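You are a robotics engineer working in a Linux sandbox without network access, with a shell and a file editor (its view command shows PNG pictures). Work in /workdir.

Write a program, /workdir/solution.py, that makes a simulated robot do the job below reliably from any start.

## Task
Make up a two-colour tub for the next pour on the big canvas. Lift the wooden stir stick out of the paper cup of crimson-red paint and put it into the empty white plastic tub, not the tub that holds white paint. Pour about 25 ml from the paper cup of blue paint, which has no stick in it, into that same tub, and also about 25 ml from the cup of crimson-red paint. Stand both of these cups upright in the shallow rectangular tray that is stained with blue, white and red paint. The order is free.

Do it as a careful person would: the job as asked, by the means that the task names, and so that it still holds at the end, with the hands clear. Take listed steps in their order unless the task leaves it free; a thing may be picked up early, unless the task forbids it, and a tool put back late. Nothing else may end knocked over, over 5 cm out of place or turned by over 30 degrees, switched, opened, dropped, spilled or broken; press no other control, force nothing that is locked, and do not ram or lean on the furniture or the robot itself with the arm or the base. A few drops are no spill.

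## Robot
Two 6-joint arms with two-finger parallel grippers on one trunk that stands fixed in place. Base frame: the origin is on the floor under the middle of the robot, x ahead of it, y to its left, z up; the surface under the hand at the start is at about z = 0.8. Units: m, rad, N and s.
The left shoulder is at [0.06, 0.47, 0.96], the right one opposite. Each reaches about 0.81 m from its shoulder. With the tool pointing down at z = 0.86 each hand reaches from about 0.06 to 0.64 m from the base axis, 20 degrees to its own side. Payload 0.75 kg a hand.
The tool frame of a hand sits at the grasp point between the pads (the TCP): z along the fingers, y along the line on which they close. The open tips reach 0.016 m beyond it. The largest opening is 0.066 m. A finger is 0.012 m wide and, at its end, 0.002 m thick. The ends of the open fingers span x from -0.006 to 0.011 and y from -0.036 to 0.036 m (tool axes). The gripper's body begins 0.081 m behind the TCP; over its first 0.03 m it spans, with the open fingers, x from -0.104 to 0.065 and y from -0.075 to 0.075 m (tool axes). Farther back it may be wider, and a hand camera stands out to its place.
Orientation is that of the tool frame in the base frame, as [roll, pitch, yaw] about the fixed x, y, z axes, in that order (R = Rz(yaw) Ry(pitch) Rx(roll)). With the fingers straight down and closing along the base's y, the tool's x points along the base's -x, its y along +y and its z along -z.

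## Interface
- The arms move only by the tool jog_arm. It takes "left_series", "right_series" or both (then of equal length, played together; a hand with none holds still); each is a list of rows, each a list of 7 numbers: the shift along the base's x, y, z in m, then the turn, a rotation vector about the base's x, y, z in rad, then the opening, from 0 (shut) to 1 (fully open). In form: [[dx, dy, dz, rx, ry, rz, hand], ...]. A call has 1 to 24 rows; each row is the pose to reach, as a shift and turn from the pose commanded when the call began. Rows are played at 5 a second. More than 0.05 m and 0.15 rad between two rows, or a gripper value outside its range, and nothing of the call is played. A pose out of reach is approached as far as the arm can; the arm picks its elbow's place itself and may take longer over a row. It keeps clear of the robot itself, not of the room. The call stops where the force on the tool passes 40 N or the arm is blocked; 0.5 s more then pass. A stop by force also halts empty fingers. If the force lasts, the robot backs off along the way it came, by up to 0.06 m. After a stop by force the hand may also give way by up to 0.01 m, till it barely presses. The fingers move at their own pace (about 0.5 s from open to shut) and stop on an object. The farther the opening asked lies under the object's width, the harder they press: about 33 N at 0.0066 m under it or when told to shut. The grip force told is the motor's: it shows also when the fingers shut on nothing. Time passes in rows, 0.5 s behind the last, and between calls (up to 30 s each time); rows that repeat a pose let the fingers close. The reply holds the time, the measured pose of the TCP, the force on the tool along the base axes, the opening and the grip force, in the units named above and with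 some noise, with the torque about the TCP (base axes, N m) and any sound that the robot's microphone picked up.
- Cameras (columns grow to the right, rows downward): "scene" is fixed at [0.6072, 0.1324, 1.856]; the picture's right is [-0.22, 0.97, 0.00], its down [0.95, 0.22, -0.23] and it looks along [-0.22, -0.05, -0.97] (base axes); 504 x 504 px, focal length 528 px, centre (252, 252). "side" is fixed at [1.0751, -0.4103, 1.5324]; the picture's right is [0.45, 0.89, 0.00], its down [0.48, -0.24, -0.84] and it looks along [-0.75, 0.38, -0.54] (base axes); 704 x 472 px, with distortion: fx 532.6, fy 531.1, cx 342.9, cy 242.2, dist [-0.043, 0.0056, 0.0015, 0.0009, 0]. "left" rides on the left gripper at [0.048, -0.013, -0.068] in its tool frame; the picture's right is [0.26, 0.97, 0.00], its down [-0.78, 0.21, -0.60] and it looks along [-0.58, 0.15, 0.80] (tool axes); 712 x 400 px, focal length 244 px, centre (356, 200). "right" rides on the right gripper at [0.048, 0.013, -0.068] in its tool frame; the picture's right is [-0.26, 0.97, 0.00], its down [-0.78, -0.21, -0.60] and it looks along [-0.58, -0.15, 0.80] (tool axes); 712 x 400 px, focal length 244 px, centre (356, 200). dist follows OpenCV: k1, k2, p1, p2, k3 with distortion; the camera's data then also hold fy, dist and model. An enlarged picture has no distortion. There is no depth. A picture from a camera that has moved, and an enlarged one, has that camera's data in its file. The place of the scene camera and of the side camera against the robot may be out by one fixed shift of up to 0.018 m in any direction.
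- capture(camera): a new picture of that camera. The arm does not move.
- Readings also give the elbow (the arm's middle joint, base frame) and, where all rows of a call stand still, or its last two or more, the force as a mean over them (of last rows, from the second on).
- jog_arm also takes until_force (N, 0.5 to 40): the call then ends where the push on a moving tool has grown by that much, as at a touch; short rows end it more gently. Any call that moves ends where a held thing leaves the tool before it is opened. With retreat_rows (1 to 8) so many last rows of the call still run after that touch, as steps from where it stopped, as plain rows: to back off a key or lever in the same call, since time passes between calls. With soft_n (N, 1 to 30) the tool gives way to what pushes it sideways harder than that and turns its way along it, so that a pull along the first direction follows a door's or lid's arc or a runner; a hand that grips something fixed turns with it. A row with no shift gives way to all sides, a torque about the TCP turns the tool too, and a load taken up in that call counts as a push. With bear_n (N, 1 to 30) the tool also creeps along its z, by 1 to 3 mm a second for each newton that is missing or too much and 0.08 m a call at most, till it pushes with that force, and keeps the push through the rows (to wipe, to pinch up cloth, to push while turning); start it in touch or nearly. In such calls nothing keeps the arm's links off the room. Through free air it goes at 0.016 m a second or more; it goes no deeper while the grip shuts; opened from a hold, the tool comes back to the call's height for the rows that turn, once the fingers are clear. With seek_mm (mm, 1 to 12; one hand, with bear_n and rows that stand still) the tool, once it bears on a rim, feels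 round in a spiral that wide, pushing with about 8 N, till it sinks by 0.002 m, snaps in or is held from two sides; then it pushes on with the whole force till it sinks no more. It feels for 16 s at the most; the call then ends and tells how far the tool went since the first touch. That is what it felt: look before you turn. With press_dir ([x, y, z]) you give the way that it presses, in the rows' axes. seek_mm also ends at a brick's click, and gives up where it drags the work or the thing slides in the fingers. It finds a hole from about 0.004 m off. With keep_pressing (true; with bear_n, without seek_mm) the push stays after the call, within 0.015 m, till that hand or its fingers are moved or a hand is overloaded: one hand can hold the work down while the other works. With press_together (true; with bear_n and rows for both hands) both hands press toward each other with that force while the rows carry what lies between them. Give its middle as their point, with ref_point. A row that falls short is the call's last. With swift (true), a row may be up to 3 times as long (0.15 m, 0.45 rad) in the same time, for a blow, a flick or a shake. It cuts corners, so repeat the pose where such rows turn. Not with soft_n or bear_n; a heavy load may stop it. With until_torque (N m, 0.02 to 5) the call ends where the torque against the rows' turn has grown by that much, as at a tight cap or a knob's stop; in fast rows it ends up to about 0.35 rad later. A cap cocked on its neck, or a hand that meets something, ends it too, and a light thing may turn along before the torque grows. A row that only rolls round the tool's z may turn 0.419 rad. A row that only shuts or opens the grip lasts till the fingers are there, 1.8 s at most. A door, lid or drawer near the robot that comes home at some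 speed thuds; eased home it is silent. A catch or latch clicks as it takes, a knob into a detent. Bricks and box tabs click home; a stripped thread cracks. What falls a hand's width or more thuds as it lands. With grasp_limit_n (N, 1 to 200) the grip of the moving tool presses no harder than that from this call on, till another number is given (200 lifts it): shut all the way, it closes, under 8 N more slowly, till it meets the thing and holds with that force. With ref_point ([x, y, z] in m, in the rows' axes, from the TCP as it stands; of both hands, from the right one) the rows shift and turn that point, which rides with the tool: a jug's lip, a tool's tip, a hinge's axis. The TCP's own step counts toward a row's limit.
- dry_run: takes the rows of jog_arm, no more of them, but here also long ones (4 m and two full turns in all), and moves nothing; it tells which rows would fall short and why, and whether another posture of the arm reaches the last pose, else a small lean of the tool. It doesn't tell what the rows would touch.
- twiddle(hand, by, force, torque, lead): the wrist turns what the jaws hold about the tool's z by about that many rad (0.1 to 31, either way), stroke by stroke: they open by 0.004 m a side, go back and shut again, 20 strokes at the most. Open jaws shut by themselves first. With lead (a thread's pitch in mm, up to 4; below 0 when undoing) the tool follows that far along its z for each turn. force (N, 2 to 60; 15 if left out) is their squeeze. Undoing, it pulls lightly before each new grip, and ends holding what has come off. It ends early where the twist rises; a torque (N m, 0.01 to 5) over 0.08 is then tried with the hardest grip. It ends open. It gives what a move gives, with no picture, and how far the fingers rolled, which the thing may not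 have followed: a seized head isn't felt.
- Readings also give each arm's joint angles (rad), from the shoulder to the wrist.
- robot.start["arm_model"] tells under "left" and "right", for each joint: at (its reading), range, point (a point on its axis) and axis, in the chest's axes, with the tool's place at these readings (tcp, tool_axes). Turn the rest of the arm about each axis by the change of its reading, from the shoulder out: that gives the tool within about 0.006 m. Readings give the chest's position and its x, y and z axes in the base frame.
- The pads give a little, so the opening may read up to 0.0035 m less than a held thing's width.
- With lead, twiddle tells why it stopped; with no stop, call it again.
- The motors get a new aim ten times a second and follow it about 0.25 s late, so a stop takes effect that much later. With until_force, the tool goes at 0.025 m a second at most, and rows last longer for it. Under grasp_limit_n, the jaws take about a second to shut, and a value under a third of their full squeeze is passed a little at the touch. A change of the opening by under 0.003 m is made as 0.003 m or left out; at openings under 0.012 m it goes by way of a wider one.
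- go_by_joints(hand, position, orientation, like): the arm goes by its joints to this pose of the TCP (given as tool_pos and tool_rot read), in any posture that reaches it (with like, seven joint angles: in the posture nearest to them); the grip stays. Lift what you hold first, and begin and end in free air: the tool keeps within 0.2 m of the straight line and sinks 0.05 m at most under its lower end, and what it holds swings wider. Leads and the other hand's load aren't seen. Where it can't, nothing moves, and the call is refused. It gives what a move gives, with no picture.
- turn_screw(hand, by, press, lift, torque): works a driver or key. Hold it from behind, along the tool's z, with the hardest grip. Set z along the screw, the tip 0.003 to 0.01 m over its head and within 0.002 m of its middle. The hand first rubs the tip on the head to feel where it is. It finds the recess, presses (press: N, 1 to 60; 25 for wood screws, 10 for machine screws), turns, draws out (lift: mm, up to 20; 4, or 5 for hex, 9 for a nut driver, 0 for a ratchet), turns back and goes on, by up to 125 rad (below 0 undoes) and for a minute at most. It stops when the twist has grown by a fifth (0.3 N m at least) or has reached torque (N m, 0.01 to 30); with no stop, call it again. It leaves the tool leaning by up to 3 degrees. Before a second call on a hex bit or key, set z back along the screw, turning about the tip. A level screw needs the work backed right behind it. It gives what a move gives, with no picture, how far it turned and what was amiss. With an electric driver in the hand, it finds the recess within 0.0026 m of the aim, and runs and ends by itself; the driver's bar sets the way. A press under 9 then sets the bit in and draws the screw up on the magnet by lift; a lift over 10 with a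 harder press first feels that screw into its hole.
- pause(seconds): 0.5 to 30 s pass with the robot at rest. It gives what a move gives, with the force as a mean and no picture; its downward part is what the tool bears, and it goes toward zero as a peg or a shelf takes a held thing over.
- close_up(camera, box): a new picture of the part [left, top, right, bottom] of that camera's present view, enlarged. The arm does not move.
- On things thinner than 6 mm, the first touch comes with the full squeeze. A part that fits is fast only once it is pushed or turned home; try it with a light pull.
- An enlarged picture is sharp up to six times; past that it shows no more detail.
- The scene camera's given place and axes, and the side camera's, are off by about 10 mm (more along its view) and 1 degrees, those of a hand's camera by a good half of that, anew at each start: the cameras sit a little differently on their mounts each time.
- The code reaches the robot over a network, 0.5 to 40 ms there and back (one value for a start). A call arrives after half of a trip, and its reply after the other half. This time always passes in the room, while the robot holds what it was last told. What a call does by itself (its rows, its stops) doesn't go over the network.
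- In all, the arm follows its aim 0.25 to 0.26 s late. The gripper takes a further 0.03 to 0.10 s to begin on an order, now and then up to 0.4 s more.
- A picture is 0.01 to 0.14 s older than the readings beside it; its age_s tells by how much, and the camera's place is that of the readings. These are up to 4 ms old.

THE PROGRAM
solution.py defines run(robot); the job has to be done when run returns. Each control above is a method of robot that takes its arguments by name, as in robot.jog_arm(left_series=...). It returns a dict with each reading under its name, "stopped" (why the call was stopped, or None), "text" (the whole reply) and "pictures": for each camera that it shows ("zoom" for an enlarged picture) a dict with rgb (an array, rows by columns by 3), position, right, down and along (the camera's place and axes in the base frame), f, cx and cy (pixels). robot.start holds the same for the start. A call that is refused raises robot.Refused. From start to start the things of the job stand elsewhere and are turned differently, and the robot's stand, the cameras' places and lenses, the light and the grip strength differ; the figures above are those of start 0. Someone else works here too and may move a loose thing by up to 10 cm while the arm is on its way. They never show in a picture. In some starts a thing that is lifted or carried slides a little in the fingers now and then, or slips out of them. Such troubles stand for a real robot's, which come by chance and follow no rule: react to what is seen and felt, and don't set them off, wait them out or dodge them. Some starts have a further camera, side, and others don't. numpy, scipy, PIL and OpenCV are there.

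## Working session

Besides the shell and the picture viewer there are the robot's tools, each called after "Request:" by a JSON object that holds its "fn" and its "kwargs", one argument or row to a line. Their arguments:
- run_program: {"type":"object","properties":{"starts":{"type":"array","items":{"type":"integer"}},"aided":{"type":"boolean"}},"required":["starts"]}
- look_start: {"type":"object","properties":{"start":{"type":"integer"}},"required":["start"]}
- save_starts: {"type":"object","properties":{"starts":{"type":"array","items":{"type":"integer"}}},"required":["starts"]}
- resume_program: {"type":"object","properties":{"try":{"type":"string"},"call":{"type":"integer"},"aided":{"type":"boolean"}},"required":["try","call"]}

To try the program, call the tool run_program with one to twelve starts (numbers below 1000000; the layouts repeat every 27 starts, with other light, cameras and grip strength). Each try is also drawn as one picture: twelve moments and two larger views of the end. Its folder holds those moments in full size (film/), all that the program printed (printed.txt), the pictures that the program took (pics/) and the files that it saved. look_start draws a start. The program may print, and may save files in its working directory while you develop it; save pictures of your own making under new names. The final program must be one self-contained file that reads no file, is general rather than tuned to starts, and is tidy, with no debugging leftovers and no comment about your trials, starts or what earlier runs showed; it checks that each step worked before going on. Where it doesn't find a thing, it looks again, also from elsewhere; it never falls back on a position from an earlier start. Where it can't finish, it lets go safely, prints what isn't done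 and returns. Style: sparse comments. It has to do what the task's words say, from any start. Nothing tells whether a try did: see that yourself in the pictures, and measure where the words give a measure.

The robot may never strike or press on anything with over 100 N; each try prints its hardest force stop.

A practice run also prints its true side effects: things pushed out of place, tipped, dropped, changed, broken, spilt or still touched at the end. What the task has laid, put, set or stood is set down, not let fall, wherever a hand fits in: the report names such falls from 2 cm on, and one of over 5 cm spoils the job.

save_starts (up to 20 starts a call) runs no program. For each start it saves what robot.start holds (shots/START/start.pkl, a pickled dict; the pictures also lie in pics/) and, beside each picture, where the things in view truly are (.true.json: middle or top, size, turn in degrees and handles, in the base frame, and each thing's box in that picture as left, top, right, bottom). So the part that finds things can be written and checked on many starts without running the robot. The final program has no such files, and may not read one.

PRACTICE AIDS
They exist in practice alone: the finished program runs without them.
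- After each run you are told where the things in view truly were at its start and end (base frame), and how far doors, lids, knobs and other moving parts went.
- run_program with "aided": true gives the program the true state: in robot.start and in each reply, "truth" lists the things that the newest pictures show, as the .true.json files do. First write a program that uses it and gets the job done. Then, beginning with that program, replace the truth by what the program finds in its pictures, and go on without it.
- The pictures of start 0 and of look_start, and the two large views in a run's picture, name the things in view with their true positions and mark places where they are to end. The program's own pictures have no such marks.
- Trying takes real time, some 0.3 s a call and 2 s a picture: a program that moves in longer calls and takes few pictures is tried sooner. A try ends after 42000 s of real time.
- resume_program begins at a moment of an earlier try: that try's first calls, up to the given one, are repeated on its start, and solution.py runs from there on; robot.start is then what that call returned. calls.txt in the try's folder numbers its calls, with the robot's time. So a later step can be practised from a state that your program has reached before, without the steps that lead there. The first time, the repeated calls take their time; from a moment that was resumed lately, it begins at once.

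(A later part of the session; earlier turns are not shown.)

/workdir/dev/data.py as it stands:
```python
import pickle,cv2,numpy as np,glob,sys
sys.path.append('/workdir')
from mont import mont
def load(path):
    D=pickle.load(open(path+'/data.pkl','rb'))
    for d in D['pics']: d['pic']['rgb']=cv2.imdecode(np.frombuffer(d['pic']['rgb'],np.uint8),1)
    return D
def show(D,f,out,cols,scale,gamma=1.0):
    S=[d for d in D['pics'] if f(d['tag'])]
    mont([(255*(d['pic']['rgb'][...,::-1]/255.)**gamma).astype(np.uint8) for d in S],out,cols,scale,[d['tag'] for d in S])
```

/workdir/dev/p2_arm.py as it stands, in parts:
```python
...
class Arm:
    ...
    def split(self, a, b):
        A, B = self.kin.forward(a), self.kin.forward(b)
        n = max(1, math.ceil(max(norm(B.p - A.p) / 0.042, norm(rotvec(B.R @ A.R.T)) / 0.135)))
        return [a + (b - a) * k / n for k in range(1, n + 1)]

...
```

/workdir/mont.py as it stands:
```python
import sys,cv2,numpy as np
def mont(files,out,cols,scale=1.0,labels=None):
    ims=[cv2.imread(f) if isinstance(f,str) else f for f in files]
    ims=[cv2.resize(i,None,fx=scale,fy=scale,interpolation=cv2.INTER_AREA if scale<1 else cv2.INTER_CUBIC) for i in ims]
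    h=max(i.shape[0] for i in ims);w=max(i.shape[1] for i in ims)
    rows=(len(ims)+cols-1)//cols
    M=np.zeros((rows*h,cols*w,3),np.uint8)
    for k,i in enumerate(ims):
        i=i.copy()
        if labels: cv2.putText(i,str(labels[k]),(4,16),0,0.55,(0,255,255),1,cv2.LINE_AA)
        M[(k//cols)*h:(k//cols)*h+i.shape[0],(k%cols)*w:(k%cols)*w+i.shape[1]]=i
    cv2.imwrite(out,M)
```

```bash
cd /workdir && cat > /tmp/a.py <<'E'
import sys; sys.path.append('dev')
from data import *
D=load('runs/009_start4')
print([d['tag'] for d in D['pics']])
show(D,lambda t:t.startswith('scene') or 'after' in t,'m1.png',4,0.7)
show(D,lambda t:t.startswith('red tilt ') or t.startswith('red hold') or t.startswith('red back') or t in('red upz','red upright'),'m2.png',5,0.5)
for d in D['pics']:
    if d['tag'] in ('scene red','red upz'): print(d['pic']['rgb'].shape,{k:v for k,v in d['pic'].items() if k!='rgb'})
E
python3 /tmp/a.py; cat runs/009_start4/log.txt | cut -c1-250
```

```text
['scene', 'scene red', 'scene blue', 'scene tub', 'scene tray', 'stick high', 'stick mid', 'stick near', 'stick at', 'stick shut', 'stick up', 'stick tub look', 'stick tub above', 'stick tub low', 'stick tub at', 'stick left', 'stick done', 'red high', 'red mid', 'red near', 'red at', 'red shut', 'red up', 'red upz', 'red tub look', 'red tiltfull 20', 'red tilt 20', 'red tiltfull 30', 'red tilt 30', 'red tiltfull 38', 'red tilt 38', 'red tilt 44', 'red tilt 48', 'red tilt 52', 'red tilt 56', 'red tilt 60', 'red hold 3', 'red hold 8', 'red back 0', 'red back 3', 'red back 10', 'red upright', 'red tray look', 'red put high', 'red put near', 'red put at', 'red left', 'red done', 'scene after red', 'after red', 'tub after red', 'blue high', 'blue mid', 'blue near', 'blue at', 'blue shut', 'blue up', 'blue upz',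 'blue put high', 'blue put near', 'blue put at', 'blue left', 'blue done', 'blue high', 'blue mid', 'blue near', 'blue at', 'blue shut', 'blue up', 'blue upz', 'blue tub look', 'blue tiltfull 20', 'blue tilt 20', 'blue tiltfull 30', 'blue tilt 30', 'blue tiltfull 38', 'blue tilt 38', 'blue tilt 44', 'blue tilt 48', 'blue tilt 52', 'blue tilt 56', 'blue tilt 60', 'blue hold 3', 'blue hold 8', 'blue back 0', 'blue back 3', 'blue back 10', 'blue upright', 'blue tray look', 'blue put high', 'blue put near', 'blue put at', 'blue left', 'blue done', 'scene after blue', 'after blue', 'tub after blue']
(504, 504, 3) {'position': array([0.496 , 0.2507, 1.7949]), 'right': array([-0.707 ,  0.7072,  0.    ]), 'down': array([ 0.6886,  0.6884, -0.2278]), 'along': array([-0.1611, -0.161 , -0.9737]), 'f': 2423.7, 'cx': 691.8, 'cy': -667.1, 'age_s': 0.017}
(400, 712, 3) {'position': array([0.6561, 0.2279, 1.1017]), 'right': array([-0.785 , -0.6175,  0.0497]), 'down': array([-0.6177,  0.7743, -0.1374]), 'along': array([ 0.0463, -0.1385, -0.9893]), 'f': 374.7, 'cx': 534.5, 'cy': 307.7, 'age_s': 0.041}
  26.0 miss [ 0.6 -0.3  6.2]
  35.4 stick width 0.0008
  51.8 stick {'name': 'magenta stir stick', 'centre': [0.344, 0.21, 0.873], 'size': [0.15, 0.015, 0.002], 'yaw': 138.0, 'tilt': 64, 'foot_top_z': [0.805, 0.941]}
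  55.0 stick {'name': 'magenta stir stick', 'centre': [0.35, 0.212, 0.861], 'size': [0.15, 0.015, 0.002], 'yaw': 130.0, 'tilt': 49, 'foot_top_z': [0.804, 0.919]}
  56.4 red pitch 45.0 0.7991221089260824
  71.9 miss [ 0.7 -1.   8.7]
  77.9 red width 0.0084 {'name': 'magenta paint cup', 'centre': [0.7, 0.236, 0.841], 'size': [0.07, 0.069, 0.078], 'yaw': 110.0, 'tilt': 4, 'foot_top_z': [0.799, 0.883]}
  82.9 red width 0.0046 {'name': 'magenta paint cup', 'centre': [0.696, 0.227, 0.99], 'size': [0.07, 0.069, 0.078], 'yaw': 96.0, 'tilt': 13, 'foot_top_z': [0.942, 1.037]}
 151.0 red width 0.0044 {'name': 'magenta paint cup', 'centre': [0.323, 0.19, 0.985], 'size': [0.07, 0.069, 0.078], 'yaw': 76.0, 'tilt': 13, 'foot_top_z': [0.936, 1.034]}
 171.6 red down {'name': 'magenta paint cup', 'centre': [0.523, 0.095, 0.848], 'size': [0.07, 0.069, 0.078], 'yaw': 39.0, 'tilt': 15, 'foot_top_z': [0.798, 0.899]}
 211.3 blue width 0.0063 {'name': 'blue paint cup', 'centre': [0.516, -0.113, 0.84], 'size': [0.07, 0.069, 0.078], 'yaw': 51.0, 'tilt': 2, 'foot_top_z': [0.799, 0.881]}
 216.1 blue width 0.0061 {'name': 'blue paint cup', 'centre': [0.52, -0.119, 1.003], 'size': [0.07, 0.069, 0.078], 'yaw': 51.0, 'tilt': 4, 'foot_top_z': [0.96, 1.046]}
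 216.1 relay 0.9838068306729311 [ 0.4   -0.06   0.878]
 230.7 miss [ 1.5  2.3 14.7]
 230.7 blue down {'name': 'blue paint cup', 'centre': [0.404, -0.052, 0.859], 'size': [0.07, 0.069, 0.078], 'yaw': 69.0, 'tilt': 4, 'foot_top_z': [0.816, 0.901]}
 241.3 blue pitch 62.0 0.988058039404981
 259.8 blue width 0.0067 {'name': 'blue paint cup', 'centre': [0.408, -0.051, 0.84], 'size': [0.07, 0.069, 0.078], 'yaw': 72.0, 'tilt': 1, 'foot_top_z': [0.799, 0.88]}
 264.8 blue width 0.0063 {'name': 'blue paint cup', 'centre': [0.403, -0.052, 0.988], 'size': [0.07, 0.069, 0.078], 'yaw': 71.0, 'tilt': 4, 'foot_top_z': [0.946, 1.03]}
 333.4 blue width 0.0061 {'name': 'blue paint cup', 'centre': [0.316, 0.193, 0.987], 'size': [0.07, 0.069, 0.078], 'yaw': 77.0, 'tilt': 3, 'foot_top_z': [0.945, 1.028]}
 348.9 miss [ 0.  -0.9  6. ]
 354.4 blue down {'name': 'blue paint cup', 'centre': [0.526, 0.184, 0.845], 'size': [0.07, 0.069, 0.078], 'yaw': 40.0, 'tilt': 5, 'foot_top_z': [0.802, 0.889]}
```

View /workdir/m1.png

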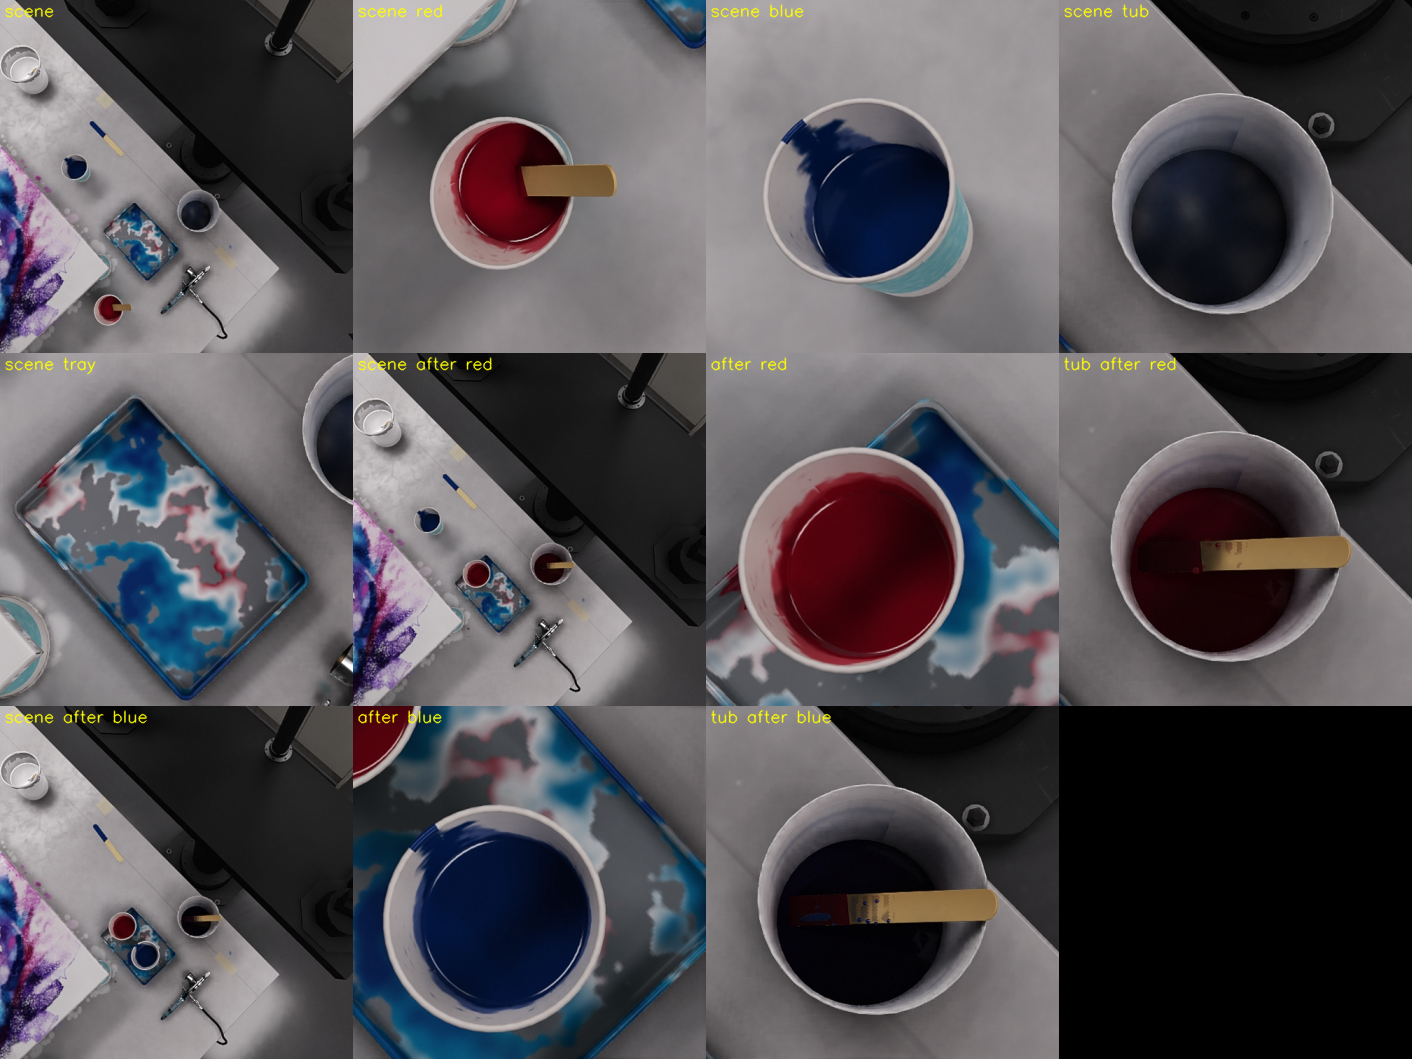

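View /workdir/m2.png

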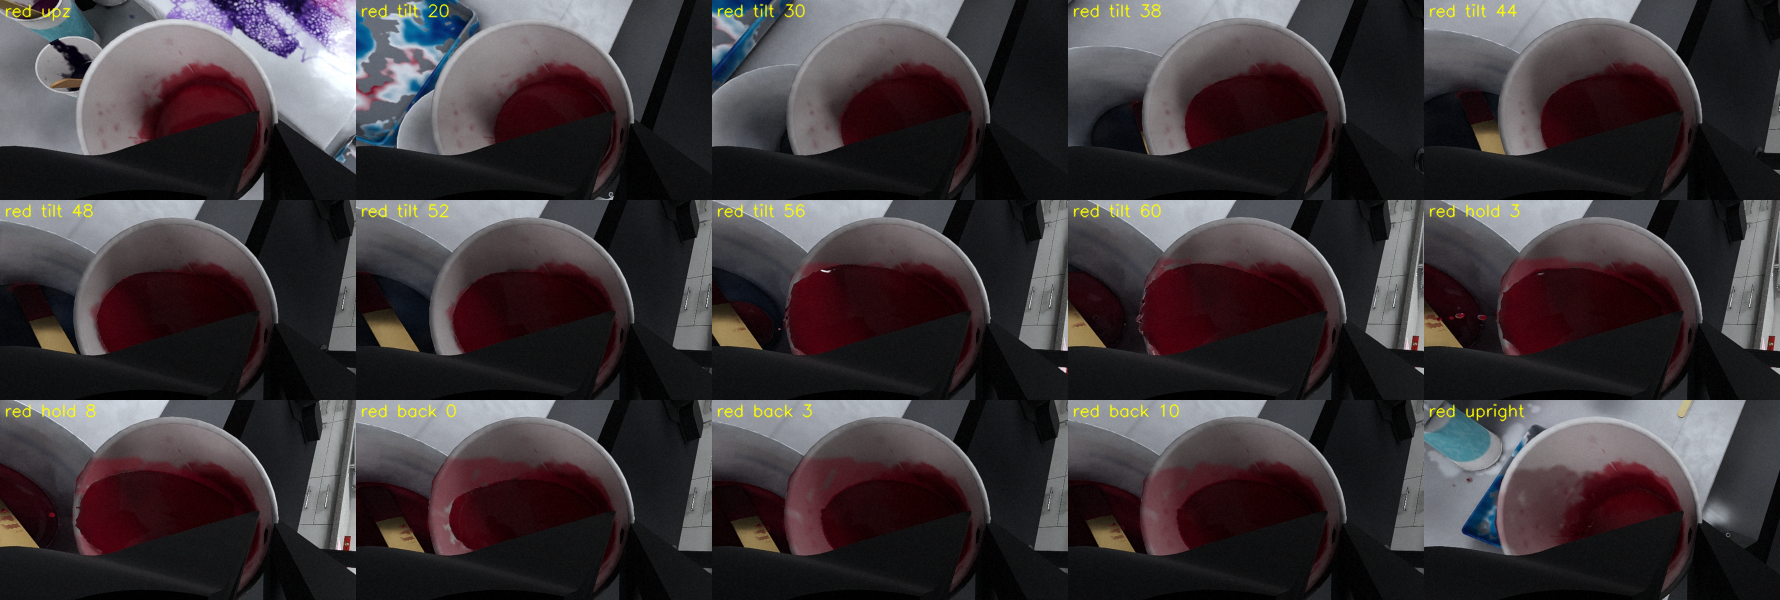

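```bash
cd /workdir && cat > /tmp/a.py <<'E'
import sys; sys.path.append('dev')
from data import *
np.set_printoptions(suppress=True,linewidth=220,precision=3)
D=load('runs/009_start4')
J=D['joints']
prev=None
for i,(h,q,a,F,w,ff) in enumerate(J):
    if h=='right' or 12<i<45:
        if prev is not None and prev[0]==h:
            print(i,h,'q',q[1:3],'dq',(q-prev[1])[[0,1,2,4]],'daim',(a-prev[2])[[0,1,2,4]],'lag',(q-a),'F',np.array(F))
    prev=(h,q,a)
E
python3 /tmp/a.py
```

```text
13 left q [0.501 1.323] dq [0.    0.004 0.    0.003] daim [0.    0.013 0.001 0.004] lag [ 0.002 -0.013  0.026 -0.01  -0.015  0.011] F [-11.    4.5   0.8]
14 left q [0.609 1.264] dq [ 0.014  0.108 -0.059 -0.044] daim [ 0.017  0.107 -0.066 -0.051] lag [-0.001 -0.011  0.033 -0.012 -0.008  0.008] F [-20.    6.6   1.2]
15 left q [0.625 1.237] dq [ 0.     0.016 -0.027  0.011] daim [-0.002  0.013 -0.021  0.011] lag [ 0.001 -0.009  0.026 -0.012 -0.009  0.015] F [-23.2   7.1  -0.9]
16 left q [0.611 1.244] dq [ 0.    -0.014  0.007  0.   ] daim [-0.002 -0.056  0.023  0.   ] lag [ 0.003  0.033  0.011 -0.016 -0.009  0.019] F [23.7 -7.7 -1.7]
17 left q [0.611 1.25 ] dq [-0.001  0.     0.006 -0.002] daim [-0.002  0.034 -0.001  0.   ] lag [ 0.004 -0.001  0.017 -0.015 -0.012  0.018] F [ 9.7 -3.2  5.2]
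18 left q [0.611 1.25 ] dq [0. 0. 0. 0.] daim [-0.001  0.011 -0.007  0.002] lag [ 0.005 -0.013  0.024 -0.017 -0.014  0.017] F [-10.2   2.5   0.4]
19 left q [0.621 1.25 ] dq [-0.002  0.01   0.     0.   ] daim [-0.001  0.011 -0.007  0.002] lag [ 0.004 -0.014  0.031 -0.013 -0.017  0.013] F [-13.    2.4   1.2]
20 left q [0.623 1.246] dq [-0.002  0.002 -0.004  0.004] daim [0. 0. 0. 0.] lag [ 0.002 -0.012  0.027 -0.013 -0.013  0.01 ] F [-14.4   3.3   0.8]
21 left q [0.555 0.918] dq [ 0.002 -0.068 -0.328  0.375] daim [ 0.003 -0.067 -0.341  0.386] lag [ 0.001 -0.013  0.04  -0.003 -0.024 -0.002] F [-26.1   8.4 -10.3]
22 left q [-0.422  2.028] dq [ 0.476 -0.977  1.11  -0.016] daim [ 0.471 -1.001  1.155 -0.048] lag [ 0.006  0.01  -0.006 -0.019  0.008  0.017] F [11.  -8.4  6.4]
23 left q [-0.309  1.95 ] dq [-0.041  0.113 -0.078 -0.016] daim [-0.048  0.137 -0.098 -0.016] lag [ 0.013 -0.014  0.014 -0.021  0.008  0.025] F [-10.5   7.3  -5. ]
24 left q [-0.291  1.944] dq [-0.013  0.018 -0.006 -0.005] daim [-0.01   0.016 -0.002 -0.005] lag [ 0.01  -0.012  0.01  -0.021  0.008  0.021] F [-9.8  6.8 -6.7]
25 left q [-0.241  2.185] dq [ 0.     0.05   0.241 -0.303] daim [ 0.003  0.058  0.253 -0.31 ] lag [ 0.007 -0.02  -0.002 -0.024  0.015  0.028] F [ 1.7 -0.3  8.5]
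26 left q [-0.222  2.192] dq [ 0.006  0.019  0.007 -0.014] daim [ 0.005  0.022  0.004 -0.012] lag [ 0.008 -0.022  0.001 -0.026  0.013  0.037] F [2.1 0.3 7.3]
27 left q [-0.176  2.271] dq [ 0.001  0.046  0.079 -0.137] daim [ 0.002  0.045  0.079 -0.137] lag [ 0.007 -0.021  0.002 -0.018  0.013  0.024] F [ 1.2 -2.3  8.3]
28 left q [-0.152  2.274] dq [-0.001  0.024  0.003 -0.014] daim [-0.004  0.023  0.    -0.01 ] lag [ 0.01  -0.021  0.004 -0.028  0.009  0.031] F [-0.8 -2.4  7.1]
29 left q [-0.152  2.276] dq [-0.002  0.     0.002 -0.005] daim [0. 0. 0. 0.] lag [ 0.008 -0.021  0.006 -0.027  0.004  0.026] F [ 1.1 -1.6  7.4]
30 left q [-0.332  2.253] dq [ 0.005 -0.18  -0.023  0.185] daim [ 0.004 -0.205 -0.036  0.189] lag [ 0.009  0.004  0.019 -0.028  0.     0.032] F [  1.    0.1 -11.2]
31 left q [-0.396  2.161] dq [-0.002 -0.064 -0.092  0.136] daim [ 0.001 -0.068 -0.091  0.138] lag [ 0.006  0.008  0.018 -0.019 -0.001  0.02 ] F [  1.9   0.3 -10.4]
32 left q [0.443 1.335] dq [-0.666  0.839 -0.826  0.075] daim [-0.665  0.855 -0.822  0.075] lag [ 0.005 -0.008  0.015 -0.026 -0.001  0.022] F [-20.8  -0.9  -3.1]
33 left q [0.747 0.972] dq [ 0.199  0.304 -0.363 -0.075] daim [ 0.203  0.302 -0.363 -0.086] lag [ 0.001 -0.006  0.014 -0.031  0.009  0.026] F [-25.7   8.1  -2.7]
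34 left q [0.752 0.97 ] dq [ 0.     0.005 -0.002 -0.01 ] daim [-0.004  0.008 -0.002 -0.006] lag [ 0.006 -0.009  0.014 -0.034  0.006  0.033] F [-17.8   4.7   0.9]
35 left q [0.756 0.97 ] dq [-0.004  0.004  0.     0.   ] daim [-0.004  0.003 -0.     0.004] lag [ 0.006 -0.008  0.015 -0.037  0.001  0.034] F [-25.7   6.1  -3.3]
36 left q [0.785 1.049] dq [-0.003  0.029  0.079 -0.087] daim [-0.     0.032  0.086 -0.088] lag [ 0.004 -0.011  0.007 -0.033  0.003  0.031] F [ 3.2 -1.5  5.2]
37 left q [0.798 1.049] dq [ 0.     0.013  0.    -0.006] daim [ 0.003  0.013 -0.005  0.   ] lag [ 0.001 -0.01   0.013 -0.036 -0.004  0.028] F [0.6 0.4 5.2]
38 left q [0.799 1.049] dq [0.003 0.001 0.    0.002] daim [ 0.003 -0.    -0.005  0.006] lag [ 0.002 -0.009  0.018 -0.027 -0.008  0.014] F [-12.5   3.1   3.2]
39 left q [0.801 1.047] dq [ 0.     0.002 -0.002  0.007] daim [-0.    -0.001 -0.005  0.004] lag [ 0.002 -0.006  0.021 -0.025 -0.005  0.026] F [-24.5   6.1  -0.2]
40 left q [0.787 1.044] dq [ 0.    -0.014 -0.003  0.004] daim [-0.    -0.055 -0.003 -0.003] lag [ 0.003  0.036  0.022 -0.037  0.002  0.032] F [ 4.4 -0.5 -5.6]
41 left q [0.785 1.04 ] dq [ 0.    -0.002 -0.004 -0.004] daim [-0.     0.036 -0.    -0.007] lag [ 0.003 -0.003  0.018 -0.035  0.004  0.027] F [-21.3   5.4   0. ]
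42 left q [0.836 1.093] dq [ 0.     0.051  0.053 -0.077] daim [-0.     0.061  0.058 -0.068] lag [ 0.003 -0.013  0.013 -0.031 -0.004  0.022] F [ 6.8 -1.9  5.3]
43 left q [0.846 1.089] dq [ 0.     0.01  -0.004  0.004] daim [-0.     0.015 -0.011  0.007] lag [ 0.004 -0.018  0.02  -0.035 -0.008  0.03 ] F [-21.3   4.4   4. ]
44 left q [0.85 1.08] dq [-0.002  0.004 -0.009  0.005] daim [0. 0. 0. 0.] lag [ 0.002 -0.014  0.011 -0.025 -0.003  0.025] F [-2.4  1.5  7.8]
88 right q [0.424 1.393] dq [ 0.108  0.211 -0.15  -0.075] daim [ 0.107  0.21  -0.167 -0.078] lag [ 0.006 -0.015  0.008 -0.047  0.023  0.041] F [-13.3 -10.8  -2.5]
89 right q [0.44  1.393] dq [-0.005  0.016  0.    -0.026] daim [-0.009  0.017  0.004 -0.02 ] lag [ 0.01  -0.016  0.005 -0.042  0.017  0.041] F [0.2 0.  4.2]
90 right q [0.442 1.393] dq [-0.005  0.002  0.     0.019] daim [-0.004  0.001  0.004  0.018] lag [ 0.009 -0.016  0.001 -0.033  0.018  0.033] F [-6.4 -4.2  1.7]
91 right q [0.443 1.393] dq [-0.002  0.001  0.    -0.005] daim [ 0.001 -0.001  0.004 -0.013] lag [ 0.007 -0.014 -0.002 -0.05   0.026  0.04 ] F [-0.5 -1.3  2.9]
92 right q [0.443 1.396] dq [ 0.003  0.     0.003 -0.018] daim [ 0.004 -0.002  0.004 -0.008] lag [ 0.005 -0.012 -0.003 -0.047  0.016  0.042] F [-0.1  0.3  3.4]
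93 right q [0.469 1.471] dq [ 0.     0.026  0.075 -0.099] daim [-0.     0.035  0.071 -0.098] lag [ 0.005 -0.021  0.002 -0.043  0.015  0.046] F [4.1 2.  5.9]
94 right q [0.49  1.477] dq [ 0.     0.021  0.006 -0.016] daim [-0.     0.023  0.    -0.012] lag [ 0.005 -0.022  0.007 -0.049  0.011  0.046] F [-0.2  0.3  4.3]
95 right q [0.494 1.477] dq [0.    0.004 0.    0.011] daim [-0.     0.002 -0.006  0.01 ] lag [ 0.006 -0.02   0.013 -0.05   0.012  0.043] F [-9.9 -9.   0.8]
96 right q [0.468 1.475] dq [ 0.    -0.026 -0.002 -0.006] daim [-0.    -0.064 -0.006 -0.007] lag [ 0.006  0.018  0.017 -0.053  0.013  0.048] F [ 2.1  0.1 -7. ]
97 right q [0.466 1.471] dq [ 0.    -0.002 -0.004  0.002] daim [-0.     0.032 -0.004 -0.001] lag [ 0.006 -0.016  0.016 -0.052  0.016  0.056] F [-11.6  -9.7   0.2]
98 right q [0.487 1.47 ] dq [ 0.     0.021 -0.001 -0.003] daim [-0.     0.026  0.    -0.003] lag [ 0.006 -0.02   0.015 -0.046  0.016  0.046] F [-14.4 -10.2  -0.5]
99 right q [0.525 1.524] dq [ 0.     0.038  0.054 -0.091] daim [-0.     0.041  0.06  -0.087] lag [ 0.006 -0.023  0.009 -0.049  0.012  0.046] F [3.2 2.3 5.8]
100 right q [0.552 1.524] dq [ 0.     0.027  0.    -0.002] daim [-0.     0.025 -0.007 -0.009] lag [ 0.006 -0.021  0.015 -0.06   0.019  0.062] F [-10.5  -6.9   2.8]
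101 right q [0.529 1.517] dq [ 0.    -0.023 -0.007 -0.012] daim [-0.    -0.065 -0.007 -0.007] lag [ 0.006  0.021  0.015 -0.056  0.015  0.056] F [ 1.8  0.7 -7.1]
102 right q [0.529 1.517] dq [0.    0.    0.    0.012] daim [-0.     0.032  0.     0.014] lag [ 0.007 -0.011  0.014 -0.06   0.012  0.06 ] F [-9.7 -7.9 -1.9]
103 right q [0.536 1.515] dq [ 0.     0.007 -0.002 -0.012] daim [-0.     0.021  0.    -0.007] lag [ 0.007 -0.025  0.012 -0.061  0.007  0.061] F [1.3 0.1 5.3]
104 right q [0.55  1.518] dq [0.    0.014 0.003 0.003] daim [-0.     0.014  0.004  0.007] lag [ 0.007 -0.025  0.011 -0.049  0.003  0.047] F [1.8 1.7 4.5]
105 right q [0.552 1.518] dq [0.    0.002 0.    0.009] daim [0. 0. 0. 0.] lag [ 0.007 -0.023  0.011 -0.05   0.012  0.047] F [-6.3 -2.9  4. ]
106 right q [0.468 1.468] dq [ 0.    -0.084 -0.05   0.117] daim [-0.    -0.133 -0.048  0.108] lag [ 0.007  0.026  0.009 -0.039  0.021  0.04 ] F [-0.7 -0.6 -9.3]
107 right q [0.387 1.229] dq [ 0.002 -0.081 -0.239  0.311] daim [-0.    -0.089 -0.226  0.307] lag [ 0.009  0.035 -0.005 -0.041  0.026  0.034] F [-0.9 -1.  -9.8]
108 right q [0.236 1.45 ] dq [ 0.194 -0.151  0.221 -0.037] daim [ 0.196 -0.142  0.23  -0.034] lag [ 0.007  0.026 -0.013 -0.041  0.023  0.04 ] F [12.5 16.3  2.4]
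109 right q [0.342 1.677] dq [-0.002  0.106  0.227 -0.316] daim [-0.006  0.156  0.211 -0.303] lag [ 0.011 -0.024  0.003 -0.053  0.01   0.061] F [1.7 2.9 6. ]
110 right q [0.367 1.682] dq [-0.007  0.025  0.005 -0.012] daim [-0.008  0.026 -0.001 -0.007] lag [ 0.012 -0.025  0.008 -0.055  0.004  0.056] F [1.4 2.7 5.1]
111 right q [0.405 1.728] dq [-0.003  0.038  0.046 -0.087] daim [-0.001  0.04   0.045 -0.094] lag [ 0.011 -0.027  0.009 -0.059  0.011  0.056] F [0.8 2.6 5.3]
112 right q [0.431 1.728] dq [ 0.     0.026  0.    -0.011] daim [ 0.002  0.029 -0.007 -0.008] lag [ 0.009 -0.03   0.016 -0.064  0.008  0.066] F [-3.6 -4.7  5.3]
113 right q [0.435 1.724] dq [ 0.001  0.004 -0.004  0.   ] daim [ 0.002  0.003 -0.007  0.006] lag [ 0.008 -0.029  0.019 -0.059  0.002  0.066] F [ -9.3 -10.6   1. ]
114 right q [0.436 1.721] dq [ 0.     0.001 -0.003  0.005] daim [ 0.001 -0.001 -0.003  0.003] lag [ 0.007 -0.027  0.019 -0.044  0.004  0.056] F [-6.6 -6.9  0.5]
115 right q [0.407 1.719] dq [ 0.002 -0.029 -0.002 -0.001] daim [ 0.001 -0.068 -0.    -0.002] lag [ 0.008  0.012  0.018 -0.066  0.005  0.065] F [ 4.4  2.1 -7.4]
116 right q [0.407 1.719] dq [0. 0. 0. 0.] daim [-0.001  0.029  0.002 -0.001] lag [ 0.009 -0.017  0.016 -0.061  0.006  0.07 ] F [-1.3 -1.2  0.9]
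117 right q [0.407 1.719] dq [0. 0. 0. 0.] daim [0. 0. 0. 0.] lag [ 0.009 -0.017  0.016 -0.061  0.006  0.068] F [ 0.6 -0.3  0.6]
118 right q [0.333 1.684] dq [-0.002 -0.074 -0.035  0.108] daim [-0.001 -0.103 -0.039  0.108] lag [ 0.009  0.012  0.02  -0.037  0.006  0.037] F [-1.7 -0.2 -9.3]
119 right q [0.232 1.456] dq [ 0.    -0.101 -0.228  0.314] daim [ 0.001 -0.111 -0.211  0.303] lag [ 0.008  0.022  0.003 -0.031  0.017  0.025] F [-1.7 -0.2 -8.6]
120 right q [-0.316  1.471] dq [-1.138 -0.548  0.015  0.791] daim [-1.122 -0.545  0.045  0.799] lag [-0.008  0.019 -0.027  0.002  0.009 -0.008] F [ 6.9 -0.5 -0.1]
```

```bash
cd /workdir && cat > /tmp/a.py <<'E'
import sys; sys.path.append('dev')
from data import *
D=load('runs/009_start4')
show(D,lambda t:t.startswith('stick'),'m1.png',3,0.7)
show(D,lambda t:t.startswith('red') and t.split()[1] in ('high','mid','near','at','shut','up','tub','tray','put','left') ,'m2.png',3,0.7)
E
python3 /tmp/a.py
```

```text
(no output)
```

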